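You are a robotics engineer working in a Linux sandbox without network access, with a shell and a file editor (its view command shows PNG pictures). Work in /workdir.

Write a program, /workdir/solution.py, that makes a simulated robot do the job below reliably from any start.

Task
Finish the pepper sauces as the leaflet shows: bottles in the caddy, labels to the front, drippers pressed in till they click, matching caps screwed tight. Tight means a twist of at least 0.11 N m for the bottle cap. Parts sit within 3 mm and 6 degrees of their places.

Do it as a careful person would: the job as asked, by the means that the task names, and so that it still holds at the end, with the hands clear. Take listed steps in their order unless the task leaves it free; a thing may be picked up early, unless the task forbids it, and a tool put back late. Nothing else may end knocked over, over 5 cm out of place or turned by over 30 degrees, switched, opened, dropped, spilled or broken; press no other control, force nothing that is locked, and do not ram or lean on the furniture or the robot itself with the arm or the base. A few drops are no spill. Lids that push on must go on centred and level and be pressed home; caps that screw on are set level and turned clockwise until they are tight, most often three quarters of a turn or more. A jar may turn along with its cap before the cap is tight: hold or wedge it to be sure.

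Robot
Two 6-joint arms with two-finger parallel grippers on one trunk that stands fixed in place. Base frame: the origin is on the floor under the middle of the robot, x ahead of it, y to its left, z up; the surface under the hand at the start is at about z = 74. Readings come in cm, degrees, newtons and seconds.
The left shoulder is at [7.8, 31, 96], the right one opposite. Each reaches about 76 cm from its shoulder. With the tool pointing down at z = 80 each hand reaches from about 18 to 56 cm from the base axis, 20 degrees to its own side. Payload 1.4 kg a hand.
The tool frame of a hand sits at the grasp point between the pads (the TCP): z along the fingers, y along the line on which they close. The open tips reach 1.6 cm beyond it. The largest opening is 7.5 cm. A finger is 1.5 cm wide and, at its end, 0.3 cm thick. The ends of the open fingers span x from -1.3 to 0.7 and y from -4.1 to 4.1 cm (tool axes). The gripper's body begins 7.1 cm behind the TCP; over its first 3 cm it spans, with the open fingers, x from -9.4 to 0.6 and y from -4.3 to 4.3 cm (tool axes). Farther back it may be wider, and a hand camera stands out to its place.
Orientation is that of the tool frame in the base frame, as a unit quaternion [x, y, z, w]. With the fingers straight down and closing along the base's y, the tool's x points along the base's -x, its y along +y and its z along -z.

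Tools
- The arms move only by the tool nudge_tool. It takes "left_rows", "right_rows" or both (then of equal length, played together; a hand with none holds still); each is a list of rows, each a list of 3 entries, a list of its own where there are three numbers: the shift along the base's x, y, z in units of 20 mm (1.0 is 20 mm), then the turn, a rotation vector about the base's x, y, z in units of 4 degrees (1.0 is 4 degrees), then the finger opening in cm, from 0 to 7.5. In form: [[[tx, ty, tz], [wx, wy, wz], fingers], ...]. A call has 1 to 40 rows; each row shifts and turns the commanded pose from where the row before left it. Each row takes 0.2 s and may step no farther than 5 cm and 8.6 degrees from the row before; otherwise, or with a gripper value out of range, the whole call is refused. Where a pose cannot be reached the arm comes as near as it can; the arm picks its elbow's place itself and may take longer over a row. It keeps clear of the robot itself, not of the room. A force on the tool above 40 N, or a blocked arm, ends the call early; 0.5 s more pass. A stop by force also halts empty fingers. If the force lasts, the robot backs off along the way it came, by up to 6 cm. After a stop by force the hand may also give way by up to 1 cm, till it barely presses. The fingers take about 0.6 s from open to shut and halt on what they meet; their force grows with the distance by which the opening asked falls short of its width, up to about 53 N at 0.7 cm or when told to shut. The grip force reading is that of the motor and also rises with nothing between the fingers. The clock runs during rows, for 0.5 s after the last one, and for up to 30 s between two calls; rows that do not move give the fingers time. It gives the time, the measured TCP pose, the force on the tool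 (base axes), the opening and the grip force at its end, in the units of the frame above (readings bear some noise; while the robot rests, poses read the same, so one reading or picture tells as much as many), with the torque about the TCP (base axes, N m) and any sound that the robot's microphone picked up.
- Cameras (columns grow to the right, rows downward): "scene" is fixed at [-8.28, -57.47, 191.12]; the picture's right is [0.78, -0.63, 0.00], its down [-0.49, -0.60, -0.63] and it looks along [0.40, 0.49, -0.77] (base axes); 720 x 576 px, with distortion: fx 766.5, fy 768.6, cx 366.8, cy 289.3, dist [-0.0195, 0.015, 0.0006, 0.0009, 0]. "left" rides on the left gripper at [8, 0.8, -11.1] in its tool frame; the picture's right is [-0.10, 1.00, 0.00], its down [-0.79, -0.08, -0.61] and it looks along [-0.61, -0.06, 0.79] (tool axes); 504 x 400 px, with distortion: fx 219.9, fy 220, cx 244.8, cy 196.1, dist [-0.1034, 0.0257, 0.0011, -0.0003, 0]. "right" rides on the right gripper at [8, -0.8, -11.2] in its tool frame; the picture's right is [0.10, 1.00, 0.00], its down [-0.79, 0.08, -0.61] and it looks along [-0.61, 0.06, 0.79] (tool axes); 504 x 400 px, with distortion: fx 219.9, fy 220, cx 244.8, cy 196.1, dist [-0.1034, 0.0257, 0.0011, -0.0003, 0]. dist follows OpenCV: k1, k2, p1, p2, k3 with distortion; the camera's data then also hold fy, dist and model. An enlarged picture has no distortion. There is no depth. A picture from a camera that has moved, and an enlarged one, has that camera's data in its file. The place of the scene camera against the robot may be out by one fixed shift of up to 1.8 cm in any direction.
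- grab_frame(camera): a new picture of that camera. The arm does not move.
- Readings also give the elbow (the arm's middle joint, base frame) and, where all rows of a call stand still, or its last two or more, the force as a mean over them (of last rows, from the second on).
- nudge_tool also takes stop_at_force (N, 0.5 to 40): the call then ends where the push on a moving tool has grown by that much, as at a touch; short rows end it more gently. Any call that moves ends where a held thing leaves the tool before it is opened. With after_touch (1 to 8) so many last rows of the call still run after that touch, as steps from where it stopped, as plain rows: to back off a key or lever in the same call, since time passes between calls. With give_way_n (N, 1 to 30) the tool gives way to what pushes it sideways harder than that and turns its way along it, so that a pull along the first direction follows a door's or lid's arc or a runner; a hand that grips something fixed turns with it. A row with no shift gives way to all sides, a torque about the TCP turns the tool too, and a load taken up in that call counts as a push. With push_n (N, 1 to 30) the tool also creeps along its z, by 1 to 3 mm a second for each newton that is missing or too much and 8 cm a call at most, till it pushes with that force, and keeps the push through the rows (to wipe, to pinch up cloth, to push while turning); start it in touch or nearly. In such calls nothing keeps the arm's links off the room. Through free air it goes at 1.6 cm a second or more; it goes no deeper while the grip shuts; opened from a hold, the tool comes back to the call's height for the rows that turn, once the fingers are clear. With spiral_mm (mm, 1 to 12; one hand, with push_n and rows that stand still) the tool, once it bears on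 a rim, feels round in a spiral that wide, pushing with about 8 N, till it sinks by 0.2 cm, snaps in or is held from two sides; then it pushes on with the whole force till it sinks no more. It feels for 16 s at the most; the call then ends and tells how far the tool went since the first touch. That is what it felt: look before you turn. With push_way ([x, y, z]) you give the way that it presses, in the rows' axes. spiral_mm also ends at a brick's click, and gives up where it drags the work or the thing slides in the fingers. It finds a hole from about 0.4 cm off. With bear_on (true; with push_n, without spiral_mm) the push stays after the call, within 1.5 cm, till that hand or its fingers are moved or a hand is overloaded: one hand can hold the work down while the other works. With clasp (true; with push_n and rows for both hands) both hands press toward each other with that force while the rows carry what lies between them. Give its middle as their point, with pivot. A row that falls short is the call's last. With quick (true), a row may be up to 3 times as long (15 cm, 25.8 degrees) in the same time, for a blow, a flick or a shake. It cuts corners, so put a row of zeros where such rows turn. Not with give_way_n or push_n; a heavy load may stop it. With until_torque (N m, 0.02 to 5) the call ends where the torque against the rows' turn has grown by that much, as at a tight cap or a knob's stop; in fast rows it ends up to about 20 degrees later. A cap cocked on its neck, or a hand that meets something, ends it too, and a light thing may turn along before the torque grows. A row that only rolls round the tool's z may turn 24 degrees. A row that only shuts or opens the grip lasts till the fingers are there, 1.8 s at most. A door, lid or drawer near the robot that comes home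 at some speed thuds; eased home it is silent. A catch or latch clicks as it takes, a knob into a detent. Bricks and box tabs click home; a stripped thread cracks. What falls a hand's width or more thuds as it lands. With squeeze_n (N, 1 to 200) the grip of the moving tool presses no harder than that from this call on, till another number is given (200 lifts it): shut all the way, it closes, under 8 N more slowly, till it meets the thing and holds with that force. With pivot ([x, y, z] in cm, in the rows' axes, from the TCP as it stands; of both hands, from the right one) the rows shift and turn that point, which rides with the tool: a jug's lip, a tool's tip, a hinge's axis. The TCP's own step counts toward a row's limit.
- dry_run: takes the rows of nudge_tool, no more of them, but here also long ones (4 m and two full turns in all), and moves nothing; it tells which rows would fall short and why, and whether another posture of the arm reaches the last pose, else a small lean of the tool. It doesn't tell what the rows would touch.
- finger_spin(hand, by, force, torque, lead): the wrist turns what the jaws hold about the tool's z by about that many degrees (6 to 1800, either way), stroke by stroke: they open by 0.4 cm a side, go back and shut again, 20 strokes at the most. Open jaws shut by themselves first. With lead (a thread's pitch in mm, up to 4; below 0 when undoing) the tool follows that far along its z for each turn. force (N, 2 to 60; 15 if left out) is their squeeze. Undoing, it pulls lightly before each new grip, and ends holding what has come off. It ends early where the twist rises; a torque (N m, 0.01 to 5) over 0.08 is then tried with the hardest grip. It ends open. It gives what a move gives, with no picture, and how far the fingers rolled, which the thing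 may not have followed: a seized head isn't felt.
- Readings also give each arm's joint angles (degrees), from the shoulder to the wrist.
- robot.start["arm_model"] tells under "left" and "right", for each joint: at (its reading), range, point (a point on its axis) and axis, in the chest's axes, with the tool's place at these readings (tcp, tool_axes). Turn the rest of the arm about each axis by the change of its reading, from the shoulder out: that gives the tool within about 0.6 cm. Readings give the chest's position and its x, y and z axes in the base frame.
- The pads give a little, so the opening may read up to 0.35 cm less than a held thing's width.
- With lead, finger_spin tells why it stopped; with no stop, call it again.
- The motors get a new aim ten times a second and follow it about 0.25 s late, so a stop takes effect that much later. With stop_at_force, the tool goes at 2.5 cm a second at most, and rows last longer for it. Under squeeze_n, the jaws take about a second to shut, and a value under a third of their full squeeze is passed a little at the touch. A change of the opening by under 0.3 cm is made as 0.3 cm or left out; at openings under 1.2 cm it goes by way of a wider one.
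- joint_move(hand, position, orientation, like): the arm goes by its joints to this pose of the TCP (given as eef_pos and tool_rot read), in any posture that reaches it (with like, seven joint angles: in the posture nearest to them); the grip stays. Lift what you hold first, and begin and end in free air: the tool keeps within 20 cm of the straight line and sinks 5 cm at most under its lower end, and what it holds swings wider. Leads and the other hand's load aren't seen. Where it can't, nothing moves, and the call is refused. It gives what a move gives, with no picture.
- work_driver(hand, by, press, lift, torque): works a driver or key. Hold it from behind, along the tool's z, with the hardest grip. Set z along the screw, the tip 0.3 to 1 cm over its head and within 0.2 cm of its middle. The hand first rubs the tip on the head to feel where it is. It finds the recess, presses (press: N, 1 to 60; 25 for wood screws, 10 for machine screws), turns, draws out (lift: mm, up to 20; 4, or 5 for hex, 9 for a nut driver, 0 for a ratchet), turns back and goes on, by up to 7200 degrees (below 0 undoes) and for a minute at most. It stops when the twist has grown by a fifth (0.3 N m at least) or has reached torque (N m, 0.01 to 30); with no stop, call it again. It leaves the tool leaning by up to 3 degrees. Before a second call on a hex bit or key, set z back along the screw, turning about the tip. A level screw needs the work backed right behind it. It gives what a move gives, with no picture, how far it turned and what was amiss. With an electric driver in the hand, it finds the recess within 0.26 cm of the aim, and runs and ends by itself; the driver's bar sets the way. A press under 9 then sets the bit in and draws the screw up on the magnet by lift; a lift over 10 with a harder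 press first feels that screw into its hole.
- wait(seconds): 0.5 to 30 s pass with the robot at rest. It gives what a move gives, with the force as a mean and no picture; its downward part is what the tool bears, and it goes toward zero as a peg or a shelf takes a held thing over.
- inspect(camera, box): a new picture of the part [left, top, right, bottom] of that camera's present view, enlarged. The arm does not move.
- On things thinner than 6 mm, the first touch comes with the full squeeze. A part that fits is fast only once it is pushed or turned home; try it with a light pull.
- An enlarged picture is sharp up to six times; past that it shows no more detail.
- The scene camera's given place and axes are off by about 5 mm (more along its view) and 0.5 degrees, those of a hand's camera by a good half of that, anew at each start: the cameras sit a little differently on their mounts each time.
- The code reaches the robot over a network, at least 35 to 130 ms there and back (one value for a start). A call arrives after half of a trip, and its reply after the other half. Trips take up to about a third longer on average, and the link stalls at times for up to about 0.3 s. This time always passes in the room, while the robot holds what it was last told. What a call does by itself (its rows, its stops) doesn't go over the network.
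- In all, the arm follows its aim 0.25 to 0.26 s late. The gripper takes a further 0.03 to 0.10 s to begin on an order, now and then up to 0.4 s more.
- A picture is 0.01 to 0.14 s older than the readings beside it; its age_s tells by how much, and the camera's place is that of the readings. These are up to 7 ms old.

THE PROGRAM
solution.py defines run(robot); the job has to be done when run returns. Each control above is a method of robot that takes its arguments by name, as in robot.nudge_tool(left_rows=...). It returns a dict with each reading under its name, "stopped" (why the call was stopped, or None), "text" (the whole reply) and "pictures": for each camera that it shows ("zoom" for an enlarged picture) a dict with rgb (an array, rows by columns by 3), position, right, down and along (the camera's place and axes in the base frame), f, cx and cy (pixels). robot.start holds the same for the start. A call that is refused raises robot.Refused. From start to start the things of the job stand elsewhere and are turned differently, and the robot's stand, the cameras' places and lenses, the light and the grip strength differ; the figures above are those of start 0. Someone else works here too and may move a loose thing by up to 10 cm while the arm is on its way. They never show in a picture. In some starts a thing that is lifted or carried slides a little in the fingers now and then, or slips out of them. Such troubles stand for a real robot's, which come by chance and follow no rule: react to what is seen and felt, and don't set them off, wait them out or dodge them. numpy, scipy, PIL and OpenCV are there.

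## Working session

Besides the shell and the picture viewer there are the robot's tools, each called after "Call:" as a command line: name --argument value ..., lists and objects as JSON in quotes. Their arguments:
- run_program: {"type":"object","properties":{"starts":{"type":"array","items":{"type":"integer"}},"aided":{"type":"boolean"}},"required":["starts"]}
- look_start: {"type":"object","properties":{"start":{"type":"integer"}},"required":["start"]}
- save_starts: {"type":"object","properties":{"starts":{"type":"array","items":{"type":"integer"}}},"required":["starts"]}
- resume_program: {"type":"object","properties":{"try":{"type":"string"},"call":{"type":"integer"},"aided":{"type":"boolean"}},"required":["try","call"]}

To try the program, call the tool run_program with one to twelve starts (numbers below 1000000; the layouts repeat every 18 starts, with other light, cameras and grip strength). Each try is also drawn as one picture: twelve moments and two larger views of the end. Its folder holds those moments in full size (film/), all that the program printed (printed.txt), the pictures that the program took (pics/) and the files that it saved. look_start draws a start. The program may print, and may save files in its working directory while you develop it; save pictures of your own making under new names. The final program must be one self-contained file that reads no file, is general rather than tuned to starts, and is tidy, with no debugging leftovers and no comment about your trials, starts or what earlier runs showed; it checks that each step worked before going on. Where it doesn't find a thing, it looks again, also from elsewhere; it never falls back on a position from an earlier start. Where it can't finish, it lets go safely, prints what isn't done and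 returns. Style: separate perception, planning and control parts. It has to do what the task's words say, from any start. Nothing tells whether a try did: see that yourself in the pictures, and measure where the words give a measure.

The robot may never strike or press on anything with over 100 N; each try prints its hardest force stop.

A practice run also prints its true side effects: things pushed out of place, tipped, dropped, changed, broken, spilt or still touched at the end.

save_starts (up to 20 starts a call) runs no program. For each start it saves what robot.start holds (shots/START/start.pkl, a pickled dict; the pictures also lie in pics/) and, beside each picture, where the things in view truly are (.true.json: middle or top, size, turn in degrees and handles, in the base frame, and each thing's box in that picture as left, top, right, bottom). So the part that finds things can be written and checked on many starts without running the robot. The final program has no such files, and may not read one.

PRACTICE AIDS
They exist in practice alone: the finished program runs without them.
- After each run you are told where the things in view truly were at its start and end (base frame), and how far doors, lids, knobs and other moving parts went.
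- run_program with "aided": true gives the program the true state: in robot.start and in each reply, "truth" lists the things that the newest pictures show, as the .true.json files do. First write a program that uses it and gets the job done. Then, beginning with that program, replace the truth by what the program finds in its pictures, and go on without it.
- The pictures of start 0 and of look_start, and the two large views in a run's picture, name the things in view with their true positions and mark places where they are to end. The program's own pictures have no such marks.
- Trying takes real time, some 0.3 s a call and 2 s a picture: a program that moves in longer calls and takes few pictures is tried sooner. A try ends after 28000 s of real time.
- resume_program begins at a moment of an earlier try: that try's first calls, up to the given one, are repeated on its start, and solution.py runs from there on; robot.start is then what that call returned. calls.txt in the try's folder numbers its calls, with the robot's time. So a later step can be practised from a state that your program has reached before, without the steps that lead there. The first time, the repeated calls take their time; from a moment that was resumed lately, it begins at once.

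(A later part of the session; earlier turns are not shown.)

```bash
cd /workdir/dev; cat src/a_geometry.py; cat src/c_planning.py
```

```text
"""Finish the pepper sauce set: bottles into the caddy, drippers pressed in, caps screwed tight.

Lengths are in cm and angles in degrees. A pose is a 4 x 4 matrix in the base frame.
The file has five parts: geometry, perception, planning, control and the job itself.
"""
import contextlib
import functools
import itertools

import cv2
import numpy as np
from numpy.linalg import inv, norm
from scipy.ndimage import gaussian_filter1d
from scipy.spatial.transform import Rotation

# ======================================================================================
# Geometry: poses and the shapes of the parts and of the hand
# ======================================================================================

TABLE = 74.0
UP = np.array([0.0, 0.0, 1.0])
COLOURS = ("green", "yellow", "red")    # left to right, as on the leaflet and the caddy's strip
POCKET_PITCH, POCKET_FLOOR, CADDY_TOP = 7.5, 1.0, 4.0
BOTTLE_TOP, CAP_TOP, REST_TOP, REST_PITCH = 11.8, 3.5, 1.6, 5.0
CAP_LOOSE, CAP_TIGHT = BOTTLE_TOP - 0.65, BOTTLE_TOP - 1.25     # where a cap's rim stands on its bottle
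PLUG, FLANGE, SPOUT = 0.8, 0.92, 1.71   # a dripper's frame lies on the underside of its flange
FINGERTIP, OPEN = 1.6, 7.5


def turn(vector):
    """The rotation matrix of a rotation vector. Like the helpers below, it also takes stacks."""
    vector = np.array(vector, float)
    return Rotation.from_rotvec(vector.reshape(-1, 3), degrees=True).as_matrix().reshape(*vector.shape, 3)


def turn_of(frame):
    matrix = frame[..., :3, :3]
    return Rotation.from_matrix(matrix.reshape(-1, 3, 3)).as_rotvec(degrees=True).reshape(matrix.shape[:-1])


def about_z(angle):
    return turn(np.multiply.outer(angle, UP))


def spun(angle):
    return pose(rotation=about_z(angle))


def pose(position=(0, 0, 0), rotation=np.eye(3)):
    result = np.zeros((*np.broadcast_shapes(np.shape(position)[:-1], rotation.shape[:-2]), 4, 4))
    result[..., :3, :3], result[..., :3, 3], result[..., 3, 3] = rotation, position, 1
    return result


def place_of(frame):
    return frame[..., :3, 3]


def upright(place, yaw=0.0, z=TABLE):
    return pose(np.asarray(place, float)[..., :2] @ np.eye(2, 3) + z * UP, about_z(yaw))


def apply(frame, points):
    offset = place_of(frame) if np.ndim(points) == 1 or frame.ndim == 2 else place_of(frame)[..., None, :]
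    return np.asarray(points, float) @ frame[..., :3, :3].swapaxes(-1, -2) + offset


def shifted(frame, shift):
    return pose(shift) @ frame


def wrap(angle, period=360.0):
    return (angle + period / 2) % period - period / 2


def bearing(vector):
    return np.degrees(np.arctan2(vector[..., 1], vector[..., 0]))


def yaw_of(frame):
    return bearing(frame[..., :3, 0])


def tilt_of(frame):
    """How far a frame's z leans from the vertical, whether it points up or down."""
    return np.degrees(np.arccos(np.minimum(np.abs(frame[..., 2, 2]), 1)))


def levelled(frame, point):
    """The upright pose with the same turn about z that leaves one point of the frame where it is."""
    return pose(apply(frame, point), about_z(yaw_of(frame))) @ pose(-np.asarray(point, float))


def apart(a, b):
    return norm(a[..., :2, 3] - b[..., :2, 3], axis=-1)


def misfit(a, b):
    """How far two upright poses are apart, or turned against each other, as a share of what counts as out of place."""
    return np.maximum(apart(a, b) / 5, np.abs(wrap(yaw_of(a) - yaw_of(b))) / 30)


def glide(start, end, shares):
    """Poses at some shares of the way from one upright pose to another."""
    shares = np.asarray(shares, float)
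    return shifted(start @ spun(shares * wrap(yaw_of(end) - yaw_of(start))), np.multiply.outer(shares, place_of(end - start)))


def grid(*axes):
    return np.stack(np.meshgrid(*axes, indexing="ij"), -1).reshape(-1, len(axes)).astype(float)


def hand_pose(position, heading, tilt=0.0):
    """The fingers point down, then swing forward by `tilt`; the camera trails the heading."""
    return pose(position, about_z(heading) @ turn(np.multiply.outer(tilt, [0, -1, 0])) @ np.diag([-1.0, 1.0, -1.0]))


def heading_of(hand):
    return bearing(hand[..., :3, 1]) - 90.0


class Loft:
    """A solid through level sections, each a rounded rectangle.

    A section is (z, half length, half width, corner radius, mark[, x, y]). Its mark tells how its
    rim shows in a picture: 1 as a crease, 0 only in silhouette, -1 not dependably.
    """

    def __init__(self, sections, at=(0, 0), hole=False, glass=False):
        table = np.array([(*row, 0, 0)[:7] for row in sections], float)
        table[:, 5:] += at
        self.table, self.hole, self.glass, self.sharp = table, hole, glass, table[:, 3].max() == 0
        count = 1 if self.sharp else 9
        angles = np.concatenate([np.linspace(0, np.pi / 2, count) + k * np.pi / 2 for k in range(4)])
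        signs = np.repeat([[1, 1], [-1, 1], [-1, -1], [1, -1]], count, 0)
        outward = np.c_[np.cos(angles), np.sin(angles)]
        self.rings = np.array([np.c_[signs * [a - r + 1e-4, b - r + 1e-4] + r * outward + [x, y],
                                     np.full(len(angles), z)] for z, a, b, r, _, x, y in table])
        self.next = np.roll(self.rings, -1, 1)
        self.normals = np.cross(self.next[1:] - self.rings[:-1], self.rings[1:] - self.next[:-1])

    def depth(self, points):
        """How far points lie inside the solid; negative outside."""
        z, table = points[..., 2], self.table
        a, b, r, x, y = (np.interp(z, table[:, 0], table[:, k]) for k in (1, 2, 3, 5, 6))
        dx, dy = np.abs(points[..., 0] - x) - a + r, np.abs(points[..., 1] - y) - b + r
        side = r - np.hypot(np.maximum(dx, 0), np.maximum(dy, 0)) - np.minimum(np.maximum(dx, dy), 0)
        return np.minimum(side, np.minimum(z - table[0, 0], table[-1, 0] - z + self.hole))

    def cloud(self, spacing=1.5):
        """Points that fill a sharp loft, or lie round the rims of a round one."""
        if not self.sharp:
            return self.rings[:, ::4].reshape(-1, 3)
        table, points = self.table, []
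        for z in np.linspace(table[0, 0], table[-1, 0], int(np.ptp(table[:, 0]) / spacing) + 2):
            a, b, x, y = (np.interp(z, table[:, 0], table[:, k]) for k in (1, 2, 5, 6))
            points.append(grid(*(np.linspace(m - h, m + h, int(2 * h / spacing) + 2) for m, h in ((x, a), (y, b))), [z]))
        return np.vstack(points)

    def edges(self, eye):
        """Starts and ends of the silhouette and crease segments, seen from `eye`."""
        facing = np.einsum("ijk,ijk->ij", self.normals, eye - self.rings[:-1]) > 0
        row = np.ones((1, facing.shape[1]), bool)
        faces = np.vstack([row & (eye[2] < self.table[0, 0]), facing, row & (eye[2] > self.table[-1, 0])])
        mark = self.table[:, 4:5]
        rim = ((faces[:-1] != faces[1:]) & (mark >= 0)) | ((faces[:-1] | faces[1:]) & (mark > 0))
        before = np.roll(facing, 1, 1)
        side = (facing | before) if self.sharp else (facing != before)
        if self.hole:
            rim, side = row & (mark > 0), side & False
        return (np.vstack([self.rings[rim], self.rings[:-1][side]]),
                np.vstack([self.next[rim], self.rings[1:][side]]))


class Shape:
    """A union of lofts, less the lofts that are holes."""

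    def __init__(self, *lofts):
        self.lofts = lofts
        self.solids = [loft for loft in lofts if not loft.hole]
        self.corners = np.vstack([loft.rings.reshape(-1, 3) for loft in self.solids])
        self.middle = (self.corners.min(0) + self.corners.max(0)) / 2
        self.radius = norm(self.corners - self.middle, axis=1).max()
        self.cloud = np.vstack([loft.cloud() for loft in self.solids])
        rim = lofts[0].rings[0][::1 if lofts[0].sharp else 4]
        self.foot = np.linspace(rim, np.roll(rim, 1, 0), 12 if lofts[0].sharp else 2, endpoint=False).reshape(-1, 3)

    def depth(self, points):
        depth = np.max([loft.depth(points) for loft in self.solids], 0)
        for loft in self.lofts:
            if loft.hole:
                depth = np.minimum(depth, -loft.depth(points))
        return depth

    def edges(self, eye):
        starts, ends = zip(*(loft.edges(eye) for loft in self.lofts))
        return np.vstack(starts), np.vstack(ends)


def circle(z, radius, mark=0):
    return z, radius, radius, radius, mark


def dripper_head(at=(0, 0), z=0.0):
    return (Loft([circle(z, 1.0), circle(z + FLANGE, 1.0, 1)], at),
            Loft([circle(z + FLANGE, 0.47, -1), circle(z + SPOUT, 0.31, 1)], at),
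            Loft([circle(z + SPOUT - 0.2, 0.11), circle(z + SPOUT, 0.11, 1)], at, hole=True))


@functools.lru_cache(64)
def hand_shape(opening):
    """The two fingers and the gripper's body, in the tool frame."""
    profile = ((-7.5, -9.4, 2.2), (-5.2, -6.0, 2.2), (-3.0, -3.5, 1.3), (-1.3, -2.2, 0.6), (1.6, -0.35, 0.25))
    fingers = [Loft([(z, (0.58 - back) / 2, thick / 2, 0, 0, (0.58 + back) / 2, sign * (opening + thick) / 2)
                     for z, back, thick in profile]) for sign in (-1, 1)]
    return Shape(*fingers, Loft([(-11.0, 5.0, 5.6, 0, 0, -4.4, 0), (-6.0, 4.1, 5.6, 0, 0, -3.5, 0)]))


CADDY = Shape(Loft([(0, 11.8, 4.0, 0, -1), (CADDY_TOP, 11.8, 4.0, 0, 1)]),
              *(Loft([(POCKET_FLOOR, 2.07, 2.07, 0, 0), (3.77, 2.07, 2.07, 0, 1), (CADDY_TOP, 2.25, 2.25, 0, 1)],
                     (k * POCKET_PITCH, 0), hole=True) for k in (-1, 0, 1)))
NECK = Shape(Loft([circle(9.0, 1.113, -1), circle(10.44, 1.113, -1)]),
             Loft([circle(10.44, 1.113, 1), circle(BOTTLE_TOP, 1.113, 1)], glass=True),
             Loft([circle(11.0, 0.635), circle(BOTTLE_TOP, 0.635, 1)], hole=True))
BOTTLE = Shape(Loft([(0, 1.97, 1.97, 0.5, 0), (7.8, 1.97, 1.97, 0.5, 0), (9.48, 0.79, 0.79, 0.17, -1)]), *NECK.lofts)
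CAP = Shape(Loft([circle(0, 1.495), circle(3.33, 1.495, 1), circle(CAP_TOP, 1.35, 1)]))
DRIPPER = Shape(*dripper_head())
PLUGGED = Shape(*BOTTLE.solids, *dripper_head(z=BOTTLE_TOP))
REST = Shape(Loft([(0, 7.5, 2.0, 0, -1), (REST_TOP, 7.5, 2.0, 0, 1)]))


class Thing:
    """A part of the job. It rides on its carrier, which is another part or an arm, or lies loose."""

    def __init__(self, name, shape, colour, period=0):
        self.name, self.shape, self.colour = name, shape, colour
        self.period = period        # the turn after which its shape looks the same; 0 if it is round
        self.faces = np.zeros(360 // (period or 360))   # evidence for each side being the front
        self.carrier = self.local = self.seat = None
        self.turned = 0.0           # how far a cap has been screwed on
        self.doubt = 0.0            # how far off its place may be

    @property
    def known(self):
        return self.local is not None and (not self.seated or self.carrier.known)

    @property
    def seated(self):
        return isinstance(self.carrier, Thing)

    @property
    def base(self):
        """The thing at the bottom of its stack."""
        return self.carrier.base if self.seated else self

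    @property
    def pose(self):
        return self.local if self.carrier is None else self.carrier.pose @ self.local

    def put(self, frame, carrier=None):
        self.carrier, self.local = carrier, frame if carrier is None else inv(carrier.pose) @ frame

    def sit(self, carrier, seat):
        self.carrier, self.local, self.seat = carrier, seat, seat

    def forget(self):
        self.carrier = self.local = None
        self.faces[:] = 0

    def rides_on(self, other):
        return self.carrier is other or (self.seated and self.carrier.rides_on(other))

    @property
    def front(self):
        """The turn from its pose to the one that has its label or strip toward -y, or None while in doubt."""
        order = np.argsort(self.faces)
        best, second = self.faces[order[-1]], self.faces[order[-2]]
        if best - second > 0.5 and (best > 0.5 or second < -0.5):
            return spun(order[-1] * self.period)
        return None


# ======================================================================================
# Planning: what the arms can reach, and ways that keep clear of things
# ======================================================================================

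JOINTS = [0, 1, 3, 4, 5, 6]     # the arm model lists a seventh joint, which is fixed


class Kinematics:
    """One arm's joints, built from the robot's own model."""

    def __init__(self, model, chest):
        self.rest = np.array(model["at"])[JOINTS]
        self.low, self.high = np.array(model["range"])[JOINTS].T
        self.points = apply(chest, np.array(model["point"])[JOINTS])
        axes = np.array(model["axis"])[JOINTS] @ chest[:3, :3].T
        self.axes = axes / norm(axes, axis=1, keepdims=True)
        self.tool = chest @ pose(model["tcp"], Rotation.from_matrix(np.array(model["tool_axes"]).T).as_matrix())
        self.shoulder = self.points[0]

    def forward(self, joints):
        """The tool's pose, its shift and turn per degree of each joint, and the joints' places."""
        spins = turn(self.axes * (joints - self.rest)[..., None])
        links = pose(self.points - (spins @ self.points[..., None])[..., 0], spins)
        for k in range(1, 6):
            links[..., k, :, :] = links[..., k - 1, :, :] @ links[..., k, :, :]
        axes, points = ((links[..., :3, :3] @ own[..., None])[..., 0] for own in (self.axes, self.points))
        points, tool = points + place_of(links), links[..., -1, :, :] @ self.tool
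        shifts = np.radians(np.cross(axes, place_of(tool)[..., None, :] - points))
        return tool, np.concatenate([shifts, axes], -1).swapaxes(-1, -2), points

    def radial(self, point):
        return bearing(point - self.shoulder)

    def distance(self, point):
        return norm((point - self.shoulder)[..., :2], axis=-1)

    def twist(self, tool):
        """The hand's heading, counted from the way out from the shoulder."""
        return wrap(heading_of(tool) - self.radial(place_of(tool)))

    def inverse(self, target, joints=None):
        """Joints for poses; they are not numbers where a pose is out of reach."""
        if joints is None:
            joints = np.tile(self.rest, (*target.shape[:-2], 1))
            joints[..., 0] += self.axes[0, 2] * (self.radial(place_of(target)) - self.radial(place_of(self.tool)))
            joints[..., 5] += self.axes[5, 2] * (self.twist(target) - self.twist(self.tool))
        scale = np.array([1, 1, 1, 0.35, 0.35, 0.35])
        for _ in range(20):
            tool, jacobian, _ = self.forward(joints)
            error = scale * np.concatenate([place_of(target - tool), turn_of(target @ inv(tool))], -1)
            found = norm(error, axis=-1, keepdims=True) < 0.003
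            if found.all():
                break
            back = jacobian.swapaxes(-1, -2) * scale
            step = np.linalg.solve(back @ back.swapaxes(-1, -2) + 1e-4 * np.eye(6), back @ error[..., None])[..., 0]
            joints = np.clip(joints + step * 25 / np.maximum(np.abs(step).max(-1, keepdims=True), 25), self.low, self.high)
        return np.where(found, joints, np.nan)

    def margin(self, joints):
        """Degrees left to the nearest joint limit; a nearly straight elbow counts as one."""
        room = np.minimum(joints - self.low - [0, 0, 12, 0, 0, 0], self.high - joints).min(-1)
        return np.nan_to_num(room, nan=-90.0)

    def straight(self, start, target, step=2.5):
        """Poses along a straight way with gentle ends. The heading turns the way round that the wrist allows."""
        swing = self.twist(target) - self.twist(start) + wrap(self.radial(place_of(target)) - self.radial(place_of(start)))
        shift, lean = place_of(target - start), turn_of(about_z(-swing) @ target[:3, :3] @ start[:3, :3].T)
        count = int(1.4 * max(norm(shift) / step, np.hypot(swing, norm(lean)) / 7.0)) + 1
        share = np.arange(1, count + 1) / count
        share -= 0.4 * np.sin(2 * np.pi * share) / (2 * np.pi)
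        return pose(place_of(start) + np.outer(share, shift),
                    about_z(swing * share) @ turn(np.outer(share, lean)) @ start[:3, :3])


def box(low, high, frame=np.eye(4)):
    return inv(frame @ pose(np.add(low, high) / 2)), np.subtract(high, low) / 2


class Space:
    """The room that an arm has: between the parts, the robot, the parked other arm and the unsurveyed surroundings."""

    def __init__(self, scene, arms):
        self.scene, self.arms = scene, arms
        self.fixed = [box((-99, -47, 0), (15, 47, 85))]
        self.fixed += [box(arm.kinematics.shoulder + [-6, -6, -20], arm.kinematics.shoulder + [6, 6, 9]) for arm in arms]
        self.bounds, self.taken = [], np.zeros((0, 3))

    def fence(self):
        """Keep the arms to the stretch of table that the parts take up: beyond it stand the leaflets and other things."""
        scene, self.bounds = self.scene, []
        corners = apply(scene.caddy.pose, CADDY.foot) - [1.5, 0, 0]
        self.taken = np.vstack([self.taken, corners, *(place_of(thing.pose) for thing in scene.loose())])
        for low, high, gap, lean in ((0, 99, 7.0, 20.0), (-99, 15, 4.3, 8.0)):
            own = self.taken[(self.taken[:, 1] > low - 2) & (self.taken[:, 1] < high + 2)]
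            foot = pose((own[:, 0].max(initial=40) + gap, 0, TABLE), turn([0, lean, 0]))
            self.bounds.append(box((0, low, 0), (40, high, 27), foot))
        self.bounds.append(box((15, max(self.taken[:, 1].max() + 14, 44), 0), (99, 199, 110)))
        self.bounds.append(box((15, -199, 0), (99, min(self.taken[:, 1].min() - 11, -39), 110)))

    def clearance(self, arm, joints, opening, load=None, ignore=()):
        """The least gap to anything, for each of some postures. The fingers may come close to the table."""
        boxes = self.fixed + self.bounds
        for thing in self.scene.things:
            if thing.known and thing not in ignore and thing.base is not load:
                boxes += [box(loft.rings.min((0, 1)), loft.rings.max((0, 1)), thing.pose) for loft in thing.shape.solids]
        tools, balls = arm.balls(joints)
        cloud = apply(tools, hand_shape(round(opening, 1)).cloud)
        gaps = np.minimum(cloud[..., 2].min(1) + 2, (balls[..., 2] - balls[..., 3]).min(1)) - TABLE
        if load is not None:
            cloud = np.concatenate([cloud, apply(tools @ load.local, load.shape.cloud)], 1)
        points = np.concatenate([balls[..., :3], cloud], 1).astype(np.float32)
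        radii = np.r_[balls[0, :, 3], np.zeros(cloud.shape[1])]
        for frame, half in boxes:
            out = np.abs(apply(frame, points)) - half
            gaps = np.minimum(gaps, (norm(np.maximum(out, 0), axis=-1) + np.minimum(out.max(-1), 0) - radii).min(1))
        other = self.arms[arm is self.arms[0]]
        theirs = other.balls(other.solve(other.parking))[1]
        between = norm(balls[:, :, None, :3] - theirs[:, :3], axis=-1) - balls[:, :, None, 3] - theirs[:, 3]
        return np.minimum(gaps, between.min((1, 2)) - 2)

    def cost(self, arm, tools, opening, load=None, ignore=()):
        """How awkward each of some hand poses is; infinite where it is out of reach or blocked."""
        flat = tools.reshape(-1, 4, 4)
        joints, cost = arm.solve(flat), np.full(len(flat), np.inf)
        margin = arm.kinematics.margin(joints)
        good = margin > 2
        if good.any():
            gaps = self.clearance(arm, joints[good], opening, load, ignore)
            cramped = np.maximum(2.0 - gaps, 0) ** 2 + 4 * np.maximum(1 - margin[good] / 15, 0) ** 2
            cost[good] = np.where(gaps > 0.25, cramped, np.inf)
        return cost.reshape(tools.shape[:-2])

    @staticmethod
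    def detours(kinematics, start, target):
        """Stops from one pose to another: straight, then going up and in toward the shoulder more and more,
        and at last with a sidestep at either end."""
        def over(ends, rise, pull):
            reach = kinematics.distance(place_of(ends))[:, None]
            inward = (kinematics.shoulder - place_of(ends)) * [1, 1, 0] / reach * np.clip(reach - 30, 0, pull)
            return shifted(ends, inward + np.outer(ends[:, 2, 3].max() + rise - ends[:, 2, 3], UP))

        yield start, target
        for rise, pull in sorted(grid([0, 4, 8, 12, 17], [0, 4, 9, 15]).tolist(), key=sum):
            yield start, *over(np.array([start, target]), rise, pull), target
        for x, y, back, swing, pull in grid([0, -4, 4], [0, -4, 4], [3, 8], [0, -15], [4, 12]):
            first, last = (end @ pose([x, y, -back], turn([0, swing, 0])) for end in (start, target))
            yield start, first, *over(np.array([first, target]), 4, pull), target
            yield start, *over(np.array([start, last]), 4, pull), last, target

    def way(self, arm, target):
        """Joints along a clear way to a pose; or None."""
        opening, best = arm.width if arm.load else max(arm.width, arm.opening), (-np.inf, None)
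        if np.isnan(arm.solve(target)).any():
            return None
        wanted = min(3.0, self.clearance(arm, np.array([arm.joints, arm.solve(target)]), opening, arm.load).min() - 0.15)
        enough = min(wanted - 0.5, 0.8)
        for stops in self.detours(arm.kinematics, arm.pose, target):
            if best[0] >= (wanted if len(stops) < 5 else enough):
                break
            path = arm.solve(np.concatenate([arm.kinematics.straight(a, b) for a, b in zip(stops, stops[1:])]))
            if not np.isnan(path).any():
                best = max(best, (self.clearance(arm, path, opening, arm.load).min(), path), key=lambda choice: choice[0])
        return best[1] if best[0] >= enough else None
```

```bash
cd /workdir/dev; cat src/c_tasks.py
```

```text
class Grip:
    """The ways to take a kind of thing: hand poses in its frame, by tilt and by heading.

    They bring the tool's point `pad` to the thing's `point`. `stops` are how far back along the
    fingers the hand halts to look on its way in.
    """

    def __init__(self, point, headings, tilts, ease, opening, squeeze, width, stops, pad=(0, 0, 0), rise=0.0):
        tilt, heading = np.meshgrid(np.array(tilts, float), np.array(headings, float), indexing="ij")
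        place = np.multiply.outer(rise * np.sin(np.radians(tilt)), UP) + point
        self.poses = hand_pose(place, heading, tilt) @ pose(-np.array(pad, float))
        self.point, self.awkward = np.array(point, float), ((tilt - ease[0]) / ease[1]) ** 2
        self.opening, self.squeeze, self.width, self.stops = opening, squeeze, width, stops


SQUARE, ROUND = range(0, 360, 90), range(0, 360, 15)
GRIPS = {
    BOTTLE: Grip((0, 0, 6.8), SQUARE, (7, 15, 25, 35, 45), (15, 18), 6.6, 30, 3.97, (9, 4.5, 1.5)),
    CAP: Grip((0, 0, 2.3), ROUND, (0, 10, 20, 30, 40), (5, 22), 5.2, 25, 2.87, (7, 3.5, 0)),
    DRIPPER: Grip((0, 0, 0.55), ROUND, (0, 6, 12, 18, 24, 30), (0, 12), 3.6, 30, 1.85, (6, 2.5, 0.6, 0), (0.05, 0, 1.2), 0.58),
}
WALL_GRIPS = [Grip((side * POCKET_PITCH / 2, 0, 3.7), (90, 270), (10, 20, 28, 36), (20, 25), 5.5, 25, 3.36, (9, 5, 2.5), (-0.3, 0, 0))
              for side in (-1, 1)]
HOVER = 4.0         # how far above its seat a held thing is first brought
SIGHTS = np.array([(0, 0, 15), (0, 0, 24), (3, 12, 20), (3, -12, 20), (3, 20, 24), (3, -20, 24)], float)

# Two fingertips against a side of the caddy, too low to tip it, steer it along a gentle arc. A push is given
# by the way that the fingers face, the slant of the motion from that, and the turn for each cm.
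PUSHES = np.vstack([grid((90, 270), range(-24, 25, 8), np.arange(-3.5, 4, 0.5)), grid((0, 180), (-8, 0, 8), [0])])
ARCS = np.stack([np.linalg.matrix_power(pose(about_z(PUSHES[:, 0] + PUSHES[:, 1])[..., 0], about_z(PUSHES[:, 2])), length)
                 for length in range(24)], 1)


def least(costs):
    """The index of the least of the costs, or None if they are all infinite."""
    return np.unravel_index(np.argmin(costs), costs.shape) if np.isfinite(costs).any() else None


class Planner:
    """Chooses grasps, places and points of view."""

    def __init__(self, scene, space, arms):
        self.scene, self.space, self.arms = scene, space, arms
        self.failed = []        # grasps that did not come off

    def vantage(self, arm, thing, faces=False, tried=()):
        """The cost and the hand pose of a good view of a thing, or of those of its faces that are still in doubt."""
        middle = apply(thing.pose, thing.shape.middle)
        twist, tilt, sight = grid(range(-120, 121, 30), (0, 15, 30, 45), range(len(SIGHTS))).T
        sights = SIGHTS[sight.astype(int)] * (1.2 if thing.shape.radius > 7 else 1)
        tools = hand_pose(middle, arm.kinematics.radial(middle) + twist, tilt) @ pose(-sights)
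        eyes = place_of(tools @ arm.mount)
        cost = norm(sights, axis=1) / 10 + np.abs(twist) / 120 + np.abs(tilt - 15) / 30
        sight_lines = np.linspace(middle, eyes, 30)
        for shape, frame in self.scene.around(thing, thing.pose)[len(self.scene.riders(thing)):]:
            cost += 3 * (shape.depth(apply(inv(frame), sight_lines)) > -1.5).any(0)
        for eye in tried:
            cost += 4 * (norm(eyes - eye, axis=1) < 7)
        for side in np.flatnonzero(faces & (thing.faces > -0.5)):
            facing = (eyes - middle) @ self.scene.face_points(thing, side)[1] / norm(eyes - middle, axis=1)
            cost -= 6 * np.clip((facing - 0.2) / 0.15, 0, 1)
        cost += self.space.cost(arm, tools, OPEN, arm.load)
        cost += 5 * (tools[:, 2, 3] < TABLE + 14)
        return cost.min(), tools[cost.argmin()]

    def remoteness(self, thing):
        return min(arm.kinematics.distance(place_of(thing.pose)) for arm in self.arms)

    def approach_cost(self, arm, thing, grip, tools):
        """What it costs to bring the open fingers in to each of some grasps."""
        stops = np.stack([tools @ pose([0, 0, -back]) for back in {0, *grip.stops}])
        costs = self.space.cost(arm, stops, grip.opening, ignore=(thing, thing.carrier))
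        again = sum(4 * (apart(tools, tool) < 2) * (norm(turn_of(tools @ inv(tool)), axis=-1) < 20) for tool in self.failed)
        return costs.max(0) + costs.mean(0) + again

    def pick_cost(self, arm, thing, grip):
        tools = thing.pose @ grip.poses
        lifted = self.space.cost(arm, shifted(tools, 2 * UP), grip.opening, ignore=(thing, thing.carrier))
        return self.approach_cost(arm, thing, grip, tools) + lifted + grip.awkward

    def place_cost(self, arm, thing, tools, holder=None):
        stops = np.stack([tools, shifted(tools, HOVER * UP), tools @ pose([0, 0, -3])])
        return self.space.cost(arm, stops, GRIPS[thing.shape].width + 1.4, ignore=(thing, holder)).sum(0)

    def onward_cost(self, arm, thing, holder, seat):
        """For each grasp, what it costs to set the thing in its seat."""
        cost = self.place_cost(arm, thing, holder.pose @ seat @ GRIPS[thing.shape].poses, holder)
        return cost if thing.period else cost.min(1, keepdims=True)

    def grasp(self, thing, holder, seat):
        """The arm and the grasp that take a thing to its seat, or else to a stopover, with their cost."""
        grip, choices = GRIPS[thing.shape], []
        for arm in self.arms:
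            cost = self.pick_cost(arm, thing, grip)
            if np.isfinite(cost).any():
                cost = cost + np.minimum(self.onward_cost(arm, thing, holder, seat), np.inf if thing.shape is DRIPPER else 12)
            if np.isfinite(cost).any():
                choices.append((cost.min(), arm, grip.poses[least(cost)]))
        return min(choices, key=lambda choice: choice[0], default=None)

    def seating(self, arm, holder, seat):
        """The seat of a held thing, turned to suit the arm if the thing is round; None if the arm cannot serve it."""
        thing = arm.load
        seats = seat @ spun(np.array([0] if thing.period else ROUND))
        cost = self.place_cost(arm, thing, holder.pose @ seats @ inv(thing.local), holder)
        if cost.min() > 12:
            return None
        return seats[np.argmin(cost + np.abs(arm.kinematics.twist(holder.pose @ seats @ inv(thing.local))) / 90)]

    def free_spots(self, arm, shape, near, count):
        """Poses on open table within the stretch that the parts take up, the nearest first."""
        low, high = self.space.taken.min(0), self.space.taken.max(0)
        spots = upright(grid(np.arange(self.scene.near_edge + 5, high[0], 3), np.arange(low[1], high[1], 3)))
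        reach = np.min([arm.kinematics.distance(place_of(spots)) for arm in self.arms], 0)
        awkward = apart(spots, near) / 10 + np.maximum(np.abs(reach - 34) - 6, 0) + 2 * np.maximum(7 - self.scene.gap(shape, spots), 0)
        awkward += np.maximum(arm.kinematics.distance(place_of(spots)) - 44, 0)
        return spots[np.argsort(awkward)[:count]]

    def stopover(self, arm, holder=None, seat=None):
        """Where to set a held thing down, so that it can be taken anew for its seat."""
        thing, grip = arm.load, GRIPS[arm.load.shape]
        spots = self.free_spots(arm, thing.shape, thing.pose if holder is None else holder.pose @ seat, 14)
        frames = shifted(spots[:, None] @ spun(np.arange(0, 360, 20)), -thing.shape.corners[:, 2].min() * UP)
        cost = self.place_cost(arm, thing, frames @ inv(thing.local)) + np.arange(len(spots))[:, None] / 10
        if holder is not None:
            onward = [np.full(cost.shape, 20.0)]
            for other in self.arms:
                ahead = self.onward_cost(other, thing, holder, seat) + grip.awkward
                for index in np.argsort(ahead.ravel())[:3]:
                    tools = frames @ grip.poses.reshape(-1, 4, 4)[index]
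                    onward.append(ahead.ravel()[index] + self.approach_cost(other, thing, grip, tools))
            cost = cost + np.min(onward, 0)
        return None if least(cost) is None else frames[least(cost)]

    def strain(self, frames):
        """How far the pockets of a caddy at each of some poses lie beyond the easy reach of the arms:
        of the nearer one, of the one on the drippers' side, and of the other."""
        pockets = apply(frames, grid([-POCKET_PITCH, 0, POCKET_PITCH], [0], [0]))
        main, other = (arm.kinematics.distance(pockets)
                       for arm in sorted(self.arms, key=lambda arm: arm.kinematics.distance(place_of(self.scene.rest.pose))))
        beyond = np.stack([(np.minimum(main, other) - 42) / 4, (main - 45) / 4, (other - 52) / 6, (28 - main) / 3])
        return (np.maximum(beyond, 0) ** 2).sum(0).max(-1)

    def caddy_spots(self):
        """Poses to which the caddy can slide, to be worked on with ease, and from which it can be pushed back; the best first."""
        scene, caddy = self.scene, self.scene.caddy
        moves = grid(np.arange(-21, 7, 1.5), np.arange(-18, 19, 1.5), range(-70, 71, 10))
        spots = shifted(caddy.pose @ spun(moves[:, 2]), moves * [1, 1, 0])
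        astray = misfit(spots, caddy.pose) > 0.65
        cost = self.strain(spots) + np.abs(moves) @ [0.06, 0.06, 0.03] + 1.5 * moves.any(1) + 2 * astray
        cost += 0.5 * np.maximum(5 - scene.gap(CADDY, spots, [caddy]), 0)
        cost += 10 * moves.any(1) * np.maximum(scene.near_edge + 1.5 - apply(spots, CADDY.foot)[..., 0].min(1), 0)
        parts = [thing for thing in scene.things if thing is not scene.rest]
        for index in np.argsort(cost):
            if self.is_clear(glide(caddy.pose, spots[index], np.linspace(0, 1, 16)), [caddy]):
                if not astray[index] or self.shove(spots[index], caddy.pose, 0.45, parts):
                    yield spots[index]

    def is_clear(self, path, ignore):
        gaps = self.scene.gap(CADDY, path, ignore)
        return gaps.min() > min(2.0, gaps[0] - 0.3)

    def escort_cost(self, arm, tools, opening, path, ignore):
        """For each of some hand poses on the caddy, what it costs to come in to it, go along a path with the caddy and leave."""
        along = path[np.linspace(0, len(path) - 1, 4).astype(int), None] @ tools.reshape(-1, 4, 4)
        stops = np.stack([*along, *(along[[0, -1]] @ pose([0, 0, -7]))])
        return self.space.cost(arm, stops, opening, ignore=ignore).sum(0).reshape(tools.shape[:-2])

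    def slide_grip(self, target):
        """The arm, the grip and the grasp with which to slide the empty caddy to a pose; or None."""
        caddy, choices = self.scene.caddy, []
        for arm, grip in itertools.product(self.arms, WALL_GRIPS):
            cost = grip.awkward + self.approach_cost(arm, caddy, grip, caddy.pose @ grip.poses)
            cost = cost + self.escort_cost(arm, grip.poses, grip.opening, glide(caddy.pose, target, np.linspace(0, 1, 4)), [caddy])
            if least(cost) is not None:
                choices.append((cost.min(), arm, grip, grip.poses[least(cost)]))
        return min(choices, key=lambda choice: choice[0])[1:] if choices else None

    def shove(self, start, goal, tolerance, ignore):
        """The push that takes the caddy from one pose to within a misfit of another: the arm, its opening,
        the hand's pose on the caddy, and the caddy's motion; or None."""
        left = misfit(start @ ARCS, goal)
        cost = np.where(left < tolerance, left + apart(start @ ARCS, goal) / 10 + np.abs(PUSHES[:, 1:2]) / 150, np.inf)
        for way in np.argsort(cost.min(1))[:min(np.isfinite(cost).any(1).sum(), 12)]:
            side, motion = PUSHES[way, 0], ARCS[way, :max(cost[way].argmin(), 1) + 1]
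            depth, opening = (CADDY.foot[:, 1].max(), 7.0) if side % 180 else (CADDY.foot[:, 0].max(), 5.0)
            feet = apply(start @ motion, CADDY.foot)[..., 0].min(1)
            if self.is_clear(start @ motion, ignore) and feet.min() > min(self.scene.near_edge + 1, feet[0] - 0.2):
                tools = spun(side) @ hand_pose([-depth, 0, 2.3], 0, np.array([41, 46, 51])) @ pose([0.35, 0, -FINGERTIP])
                costs = np.array([self.escort_cost(arm, tools, opening, start @ motion, ignore) for arm in self.arms])
                if least(costs) is not None:
                    return self.arms[least(costs)[0]], opening, tools[least(costs)[1]], motion
        return None

    def stroke(self, cap):
        """The arm, its tilt, and the headings along an easy clockwise stroke on a cap; or None."""
        point, choices = apply(cap.pose, GRIPS[CAP].point), []
        for arm, tilt in itertools.product(self.arms, (0, 10, 20, 30)):
            headings = arm.kinematics.radial(point) + np.arange(96, -97, -12)
            tools = hand_pose(point, headings, tilt)
            stops = np.stack([tools, shifted(tools, UP / 2), hand_pose(point, headings, tilt + 15) @ pose([0, 0, -6])])
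            cost = self.space.cost(arm, stops, GRIPS[CAP].opening, ignore=(cap.carrier, *self.scene.riders(cap.carrier)))
            for first, last in itertools.combinations(range(len(headings)), 2):
                if 4 <= last - first <= 11:
                    effort = cost[:2, first:last + 1].max() + cost[2, (first + last) // 2] / 2 + 30 / (last - first) + tilt / 10
                    choices.append((effort + abs(first + last - 16) / 20 + arm.kinematics.distance(point) / 20,
                                    arm, tilt, np.arange(headings[first], headings[last] - 1, -4)))
        best = min(choices, key=lambda choice: choice[0])
        return best[1:] if np.isfinite(best[0]) else None
```

```bash
cd /workdir/dev; cat src/d_control.py; cat src/e_looking.py
```

```text
# ======================================================================================
# Control: moving the soft arms, and their cameras
# ======================================================================================

FRICTION = np.array([0.4, 1.0, 0.85, 0.62, 0.5, 0.52])  # degrees that an aim leads before a joint follows
SLIP = np.array([0.15, 0.25, 0.3, 0.2, 0.18, 0.2])      # how unevenly it follows then
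SHOULDER = 1


class Trouble(Exception):
    """A step did not come off."""


class Moved(Trouble):
    """A thing is not where it was."""

    def __init__(self, thing):
        super().__init__(f"the {thing.name} is not where it was")
        self.thing = thing


class Arm:
    """One arm. Its readings are off by a lean and a shift that it learns from what its camera sees."""

    def __init__(self, robot, side):
        start = robot.start
        self.robot, self.side = robot, side
        chest = pose(start["chest position"], np.array(start["chest axes"]).T)
        self.kinematics = Kinematics(start["arm_model"][side], chest)
        self.joints, self.lead = self.kinematics.rest, np.zeros(6)
        self.error, self.doubt = np.zeros(6), np.diag([2.5, 2.5, 3.0, 1.0, 1.0, 0.8]) ** 2
        self.opening, self.load, self.snapped = OPEN, None, False
        self.outward = 1 if side == "left" else -1
        self.parking = hand_pose([27, 30 * self.outward, 102], 0, 6)
        self.take(start)
        picture = start["pictures"][side]
        self.given_mount = self.mount = inv(self.kinematics.tool) @ camera_pose(picture)
        self.lens = picture["f"], np.array([picture["cx"], picture["cy"]]), np.array(picture["rgb"].shape[1::-1])
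        self.wood = wood_colour(View(picture, camera_pose(picture)))
        self.calibrated = False

    # ---- readings ----

    def take(self, reply):
        side = self.side
        self.width, self.stopped = reply[side + "_grip_width"], reply["stopped"]
        heard = [line for line in reply["text"].splitlines() if "heard" in line]
        self.snapped |= any("snap" in line or "click" in line for line in heard)
        self.note_pose(pose(reply[side + "_eef_pos"], Rotation.from_quat(reply[side + "_tool_rot"]).as_matrix()),
                       np.array(reply[side + "_joint angles"])[JOINTS])
        self.twist = reply[side + "_torque"][2]     # N m against a turn that is clockwise from above

    def note_pose(self, read, seed):
        joints = self.kinematics.inverse(read, seed)
        joints = seed if np.isnan(joints).any() else joints
        self.lead = self.lead - (joints - self.joints)
        self.read, self.joints = read, joints

    def lean_terms(self, tool):
        """The tool's turn for each of the errors: about the arm's radius, across it, and in roll."""
        radial = about_z(self.kinematics.radial(apply(tool, [-4.5, 0, -16])))
        return np.concatenate([radial[..., :2], tool[..., :3, 2:3]], -1)

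    def corrected(self, tool, sign=1):
        lean = turn(sign * self.lean_terms(tool) @ self.error[:3])
        return pose(place_of(tool) + sign * self.error[3:], lean @ tool[..., :3, :3])

    @property
    def pose(self):
        return self.corrected(self.read)

    @property
    def lean_doubt(self):
        return np.sqrt(np.diag(self.doubt)[:2].max())

    @property
    def holding(self):
        return self.load is not None and self.width > GRIPS[self.load.shape].width - 0.7

    def solve(self, target):
        return self.kinematics.inverse(self.corrected(target, -1))

    def balls(self, joints):
        """The tool's pose, and balls (x, y, z, radius) that cover the camera, the wrist and the forearm."""
        tool, _, points = self.kinematics.forward(joints)
        tool = self.corrected(tool)
        forearm = np.moveaxis(np.linspace(points[..., 2, :], points[..., 3, :], 5), 0, -2)
        middles = np.concatenate([apply(tool, [[8.7, 0, -12], [3, 0, -12], [-4.4, 0, -12]]), points[..., 4:5, :], forearm], -2)
        radii = np.broadcast_to([3.2, 2, 5, 5.3, 5, 5, 5, 5, 5], middles.shape[:-1])
        return tool, np.concatenate([middles, radii[..., None]], -1)

    def learn(self, fit, place, doubt):
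        """Refine the errors from a thing that truly stands upright at `place`, give or take `doubt` sideways.
        Gives its pose anew."""
        in_hand = inv(self.pose) @ fit.frame
        terms, lever = self.lean_terms(self.read), place_of(fit.frame - self.pose)
        rows = np.block([[terms[:2], np.zeros((2, 3))], [np.radians(np.cross(terms.T, lever)).T, np.eye(3)]])
        seen = np.r_[np.degrees(np.cross(fit.frame[:3, 2], UP))[:2], place - place_of(fit.frame)]
        noise = np.diag((np.r_[0.4, 0.4, doubt, doubt, 0.15] + 2 * fit.spread[[3, 4, 0, 1, 2]]) ** 2)
        self.doubt = self.doubt + np.diag([0.3, 0.3, 0.05, 0.15, 0.15, 0.12]) ** 2
        gain = self.doubt @ rows.T @ inv(rows @ self.doubt @ rows.T + noise)
        self.error, self.doubt = self.error + gain @ seen, self.doubt - gain @ rows @ self.doubt
        return self.pose @ in_hand

    # ---- pictures ----

    def view(self, points=None, border=1.0):
        """A picture enlarged round the points, with the hand's own parts marked as blind."""
        f, centre, size = self.lens
        low, high = np.zeros(2), size * [1.0, 0.8]
        if points is not None:
            local = apply(inv(self.pose @ self.mount), points)
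            depth = np.maximum(local[:, 2:], 3.0)
            pixels, pad = f * local[:, :2] / depth + centre, f * border / depth
            half = np.maximum(((pixels + pad).max(0) - (pixels - pad).min(0)) / 2, 30)
            middle = ((pixels + pad).max(0) + (pixels - pad).min(0)) / 2
            half = np.minimum(half, size / 2)
            middle = np.clip(middle, half, size - half)
            low, high = middle - half, middle + half
        picture = self.robot.inspect(camera=self.side, box=np.r_[low, high].tolist())["pictures"]["zoom"]
        self.note_pose(camera_pose(picture) @ inv(self.given_mount), self.joints)
        view = View(picture, self.pose @ self.mount, self.wood)
        grow = 2 * int(view.f * (0.004 if self.calibrated else 0.025) + 2) + 1
        view.blind = cv2.dilate(view.silhouette(hand_shape(round(self.width, 1)), self.pose), np.ones((grow, grow), np.uint8))
        return view

    def calibrate(self):
        """Find where the camera truly sits on the hand, from the tips of the open fingers."""
        in_hand = [[0.52, sign * (self.width / 2 + 0.13), FINGERTIP] for sign in (-1, 1)]
        view = self.view(apply(self.pose, in_hand), 1.5)
        tips = apply(self.pose, in_hand)
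        rays = fingertip_rays(view, tips)
        if rays is not None:
            across = [np.eye(3) - np.outer(ray, ray) / (ray @ ray) for ray in rays]
            eye = np.linalg.solve(sum(across), sum(a @ tip for a, tip in zip(across, tips)))
            miss = norm(across[0] @ (eye - tips[0]))
            place = apply(inv(self.pose), eye)
            if miss < 0.08 and norm(place - self.given_mount[:3, 3]) < 1.2:
                self.mount, self.calibrated = pose(place, self.mount[:3, :3]), True
        return self.calibrated

    # ---- moves ----

    def send(self, aims, sense=None, still=3, **options):
        """Lead the joints through the aims, one row each. `sense` tells which way the joints then
        run through free air: what they lag beyond their friction is sag, and is made up for from then on."""
        start = self.joints
        poses = self.kinematics.forward(np.array([start + self.lead, *aims]))[0]
        rows = []
        for a, b in zip(poses, poses[1:]):
            shift, spin = b[:3, 3] - a[:3, 3], turn_of(b @ inv(a))
            parts = int(max(norm(shift) / 4.9, norm(spin) / 8.5)) + 1
            rows += [[(shift / parts / 2).tolist(), (spin / parts / 4).tolist(), self.opening]] * parts
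        rows += [[[0, 0, 0], [0, 0, 0], self.opening]] * still
        if aims:
            self.lead = aims[-1] - start
        for first in range(0, len(rows), 40):
            self.take(self.robot.nudge_tool(**{self.side + "_rows": rows[first:first + 40]}, **options))
            if self.stopped:
                self.lead = np.zeros(6)
                if "stop_at_force" not in options or "left the tool" in self.stopped:
                    raise Trouble(f"the {self.side} arm was stopped: {self.stopped}")
                return False
        if sense is not None:
            moved = (sense != 0) & (np.abs(self.joints - start) > 0.3)
            self.lead = np.clip(self.lead + 0.6 * moved * (sense * FRICTION - self.lead), -1.7 * FRICTION, 1.7 * FRICTION)
        return True

    def follow(self, path, free=True, **options):
        """Go through joint positions, each aim leading by the friction that its joint has to overcome."""
        aims, last, sense, run = [], self.joints, np.clip(self.lead / FRICTION, -0.6, 0.6), np.zeros(6)
        for joints in path:
            step = np.where(np.abs(joints - last) > SLIP, joints - last, 0)
            run = np.where(step * run < 0, step, run + step)
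            sense, last = np.where(step != 0, np.sign(step), sense), last + step
            aims.append(last + sense * FRICTION)
        aims[-1] = aims[-1] + (path[-1] - last) * (run != 0)
        return self.send(aims, np.sign(run) * (np.abs(run) > 0.8) if free else None, **options)

    def run(self, tools, **options):
        path = self.solve(tools)
        if np.isnan(path).any():
            raise Trouble(f"a pose is out of the {self.side} arm's reach")
        return self.follow(path, **options)

    def line(self, target, step=2.5, **options):
        """Go straight to a pose, with gentle ends."""
        return self.run(self.kinematics.straight(self.pose, target, step), **options)

    def miss(self, target, point):
        """How far a point riding on the tool, and the tool's turn, are from their target."""
        return apply(target, point) - apply(self.pose, point), turn_of(target @ inv(self.pose))

    def jacobian(self, point):
        jacobian = self.kinematics.forward(self.joints)[1]
        jacobian[:3] += np.radians(np.cross(jacobian[3:].T, self.pose[:3, :3] @ point)).T
        return jacobian

    def jog(self, step, free=True, **options):
        """Move some joints a little; the others are eased, so that no jolt shakes them loose."""
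        sense = np.sign(step)
        urge = np.maximum(FRICTION + np.abs(step), np.minimum(self.lead * sense, 1.7 * FRICTION) + np.maximum(np.abs(step), 0.2))
        aim = self.joints + np.where(step == 0, np.clip(self.lead, -0.3 * FRICTION, 0.3 * FRICTION), sense * urge)
        start = self.joints + self.lead
        count = int(np.abs(step).max() / 0.6) + 1
        first = aim - step * (1 - 1 / count)
        aims = [first + (aim - first) * k / max(count - 1, 1) for k in range(count)]
        return self.send(aims, sense if free else None, **options)

    def trim(self, target, point=(0, 0, 0), height=0.25, free=True):
        """One fine step, by as few joints as will do, for each of them sticks and slips.
        `height` is how much an error in height counts beside one across."""
        weights = np.array([1, 1, height, 0.045, 0.045, 0.045])
        jacobian, wanted = self.jacobian(point) * weights[:, None], np.concatenate(self.miss(target, point)) * weights
        choices = []
        for used in itertools.product((False, True), repeat=6):
            step, used = np.zeros(6), np.array(used)
            step[used] = np.linalg.lstsq(jacobian[:, used], wanted, rcond=None)[0]
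            if used.any():
                choices.append((norm(jacobian @ step - wanted) ** 2 + norm(jacobian * SLIP * used) ** 2, step))
        return self.jog(min(choices, key=lambda choice: choice[0])[1], free)

    def settle(self, target, point=(0, 0, 0), across=0.08, height=0.25, tries=8, free=True):
        """Trim till the readings put the point within `across` sideways and `height` up or down."""
        for left in range(tries, -1, -1):
            shift, spin = self.miss(target, point)
            if norm(shift[:2]) < across and abs(shift[2]) < height and norm(spin) < 2.0:
                return True
            if left == 0 or norm(shift) > 3 or norm(spin) > 12:
                break
            self.trim(target, point, across / height, free)
        return False

    def reach(self, target, point=(0, 0, 0), **tolerances):
        """Go straight to a pose that is near, and settle there."""
        shift, spin = self.miss(target, point)
        if norm(shift) > 0.6 or norm(spin) > 4:
            self.line(target, 1.0 if norm(shift) < 5 else 2.5)
        return self.settle(target, point, **tolerances)

    def arc(self, point):
        """Where a point riding on the tool goes for each cm that the shoulder alone lowers it."""
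        way = self.jacobian(point)[:3, SHOULDER]
        return way / -way[2]

    def lower(self, depth, point=(0, 0, 0), **options):
        """Lower by the shoulder alone: with the other joints at rest, the path is a sure one."""
        step = np.zeros(6)
        step[SHOULDER] = -depth / self.jacobian(point)[2, SHOULDER]
        return self.jog(step, **options)

    def sink(self, depth, point):
        """Lower gently, till that depth is made good or something holds the tool up."""
        goal, stalls = self.pose[2, 3] - depth, 0
        while self.pose[2, 3] > goal + 0.1 and stalls < 2:
            before = self.pose[2, 3]
            self.lower(min(0.7, before - goal + 0.2), point, free=False)
            stalls += before - self.pose[2, 3] < 0.15

    def sweep(self, tools, idle=None, limit=np.inf):
        """Turn the hand through poses a few at a time, and one by one while it meets resistance, till the twist is
        `limit` beyond the idle readings. Gives the poses at which it halted, and the twists there."""
        steps, twists = [0], [0.0]
        while steps[-1] < len(tools) - 1 and twists[-1] < limit:
            step = min(steps[-1] + (1 if twists[-1] > limit / 3 else 3), len(tools) - 1)
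            self.run(tools[steps[-1] + 1:step + 1], free=False)
            steps.append(step)
            twists.append(self.twist - (0 if idle is None else idle[step]))
        return steps[1:], twists[1:]

    def relax(self):
        """Take the aim back to where the arm is, so that it does not lunge when the fingers let go."""
        self.send([self.joints])

    def grip(self, opening, squeeze=None):
        self.opening = float(opening)
        self.send([], still=4, **({} if squeeze is None else {"squeeze_n": squeeze}))
        return self.width


STANDS = (((27, 30, 102), 0, 6), ((30, 14, 102), 0, 18), ((30, 30, 102), 0, 28), ((36, 20, 104), -25, 25),
          ((26, 8, 102), 30, 15), ((32, 32, 104), 20, 20))      # for the left hand: place, heading and tilt


class Crew:
    """Both arms with their cameras. One arm works at a time, while the other is parked."""

    def __init__(self, robot):
        self.arms = [Arm(robot, "left"), Arm(robot, "right")]
        self.scene = Scene()
        self.space = Space(self.scene, self.arms)
        self.planner = Planner(self.scene, self.space, self.arms)

    # ---- getting about ----

    def park(self, arm):
        if norm(place_of(arm.pose - arm.parking)) > 3:
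            self.travel(arm, arm.parking)

    def travel(self, arm, target):
        path = self.space.way(arm, target)
        if path is None:
            raise Trouble(f"the {arm.side} arm has no clear way")
        arm.follow(path)

    def move(self, arm, target):
        self.park(self.arms[arm is self.arms[0]])
        self.travel(arm, target)

    # ---- measuring ----

    def measure(self, arm, thing, reaches, guess=None, yaws=(-20, 0, 20)):
        """Fit a loose thing round where it is believed to be, reaching farther while the fit is poor.
        Tells whether it is there."""
        scene, guess, found = self.scene, thing.pose if guess is None else guess, []
        for rider in scene.things:
            if rider.seated and rider.base is thing:
                rider.local = rider.seat

        def examine(frame, reach):
            view = arm.view(apply(frame, thing.shape.corners), reach + 1)
            return scene.examine(view, thing, frame, reach, yaws if thing.period and reach > 2 else (0,), arm.lean_doubt), view

        for reach in reaches:
            fit, view = examine(guess, reach)
            if reach > 2 and fit.score > 0.45 and not (reach < 5 and fit.sure):
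                fit, view = examine(fit.frame, 0.6)
            found.append((fit, view))
            if fit.sure:
                break
        fit, view = max(found, key=lambda one: one[0].merit() - 0.01 * apart(one[0].frame, guess))
        frame = fit.frame
        if not (fit.sure or fit.score > 0.55 and fit.share > 0.55 and fit.count > 30) or tilt_of(frame) > 12:
            return False
        if (not thing.known or apart(frame, guess) > 5) and (fit.share < 0.68 or not scene.stands_free(view, thing, frame)):
            return False
        stayed = thing.known and apart(frame, thing.pose) < 3.5
        if thing.shape is BOTTLE and not (stayed and abs(wrap(yaw_of(frame) - yaw_of(thing.pose))) < 25):
            thing.faces[:] = 0
        place = place_of(upright(place_of(thing.pose if stayed else frame)))
        thing.put(levelled(arm.learn(fit, place, thing.doubt if stayed else 99), thing.shape.middle))
        thing.doubt = 0.3 + 0.03 * norm(place - arm.pose[:3, 3]) + np.sqrt(arm.doubt[3, 3])
        view.frame = arm.pose @ arm.mount
        if thing.period and thing is not scene.rest:
            scene.read_faces(view, thing)
        return True

    def close_up(self, arm, thing, view=None):
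        """Refine the pose of a thing that is held, or close before the hand. Tells whether it is there."""
        view = view or arm.view(apply(thing.pose, thing.shape.corners), 1)
        fit = self.scene.track_held(view, thing, arm.pose) if thing.carrier is arm else self.scene.track_standing(view, thing)
        if fit.share < 0.45:
            return False
        thing.put(fit.frame, thing.carrier)
        return True

    # ---- searching ----

    def scan(self, arm, before=None):
        """Look for the missing things in a wide view from where the hand is."""
        view = arm.view()
        for thing in self.scene.missing():
            view.frame = arm.pose @ arm.mount
            for seed in seeds(view, thing, [other for other in self.scene.things if other.known]):
                if before is not None:
                    seed = seed @ spun(yaw_of(before) - thing.period / 2)
                if self.measure(arm, thing, [5 if thing.period < 180 else 8], seed, range(0, thing.period, 15)):
                    break

    def search(self, before=None):
        """Look from one stand after another till nothing is missing."""
        scene = self.scene
        for stands in (STANDS[:3], STANDS[3:]):
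            for arm in self.arms:
                for place, heading, tilt in stands:
                    if scene.missing():
                        self.move(arm, hand_pose(np.multiply(place, [1, arm.outward, 1]), heading * arm.outward, tilt))
                        self.calibrate(arm)
                        self.scan(arm, before)
        if scene.missing():
            raise Trouble("not found: " + ", ".join(thing.name for thing in scene.missing()))
        self.space.fence()

    def calibrate(self, arm):
        if not arm.calibrated and arm.width > 7:
            arm.calibrate()

    def look(self, arm, thing, radius=0.6):
        """Measure a loose thing. If it is not where it was, the step has to start over."""
        before = thing.pose
        if not self.measure(arm, thing, [reach for reach in (0.6, 3, 11) if reach >= radius]):
            raise Moved(thing)
        if apart(before, thing.pose) > 4.5:
            self.space.fence()
            raise Trouble(f"the {thing.name} has been moved")

    def find_again(self, thing):
        before, faces = thing.pose, thing.faces.copy()
        thing.forget()
        self.scan(min(self.arms, key=lambda arm: apart(arm.pose, before)), before)
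        self.search(before)
        if thing is self.scene.caddy:
            thing.faces = faces

    def visit(self, thing, faces=False, tried=()):
        """Look at a thing from a good point of view; gives the arm that did."""
        views = [(*self.planner.vantage(arm, thing, faces, tried), arm) for arm in self.arms]
        cost, tool, arm = min(views, key=lambda view: view[0] + apart(view[2].pose, thing.pose) / 20)
        if not np.isfinite(cost):
            raise Trouble(f"no view of the {thing.name}")
        if arm.load is None:
            arm.opening = OPEN
        self.move(arm, tool)
        self.calibrate(arm)
        self.look(arm, thing.base, 3)
        return arm

    def read_front(self, thing):
        """Look at a bottle or at the caddy from further sides till it is clear which is its front."""
        tried = []
        while thing.front is None:
            if len(tried) == 6:
                thing.faces[:] = 0
                raise Trouble(f"the front of the {thing.name} cannot be made out")
            arm = self.visit(thing, True, tried)
            tried.append(place_of(arm.pose @ arm.mount))

    def survey(self):
        """Find all the parts and the table's near edge."""
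        scene = self.scene
        for arm in self.arms:
            self.travel(arm, arm.parking)
        for arm in self.arms:
            self.calibrate(arm)
        self.search()
        for thing in (*scene.bottles.values(), scene.rest, *scene.caps.values(), scene.caddy):
            arm = self.visit(thing)
        nearest = min(apply(thing.pose, thing.shape.foot)[:, 0].min() for thing in scene.loose())
        self.move(arm, hand_pose([30, 10 * arm.outward, 102], 0, 10))
        scene.near_edge = table_edge(arm.view(), nearest - 1)
        self.space.taken = self.space.taken[:0]
        self.space.fence()
        self.read_front(scene.caddy)
```

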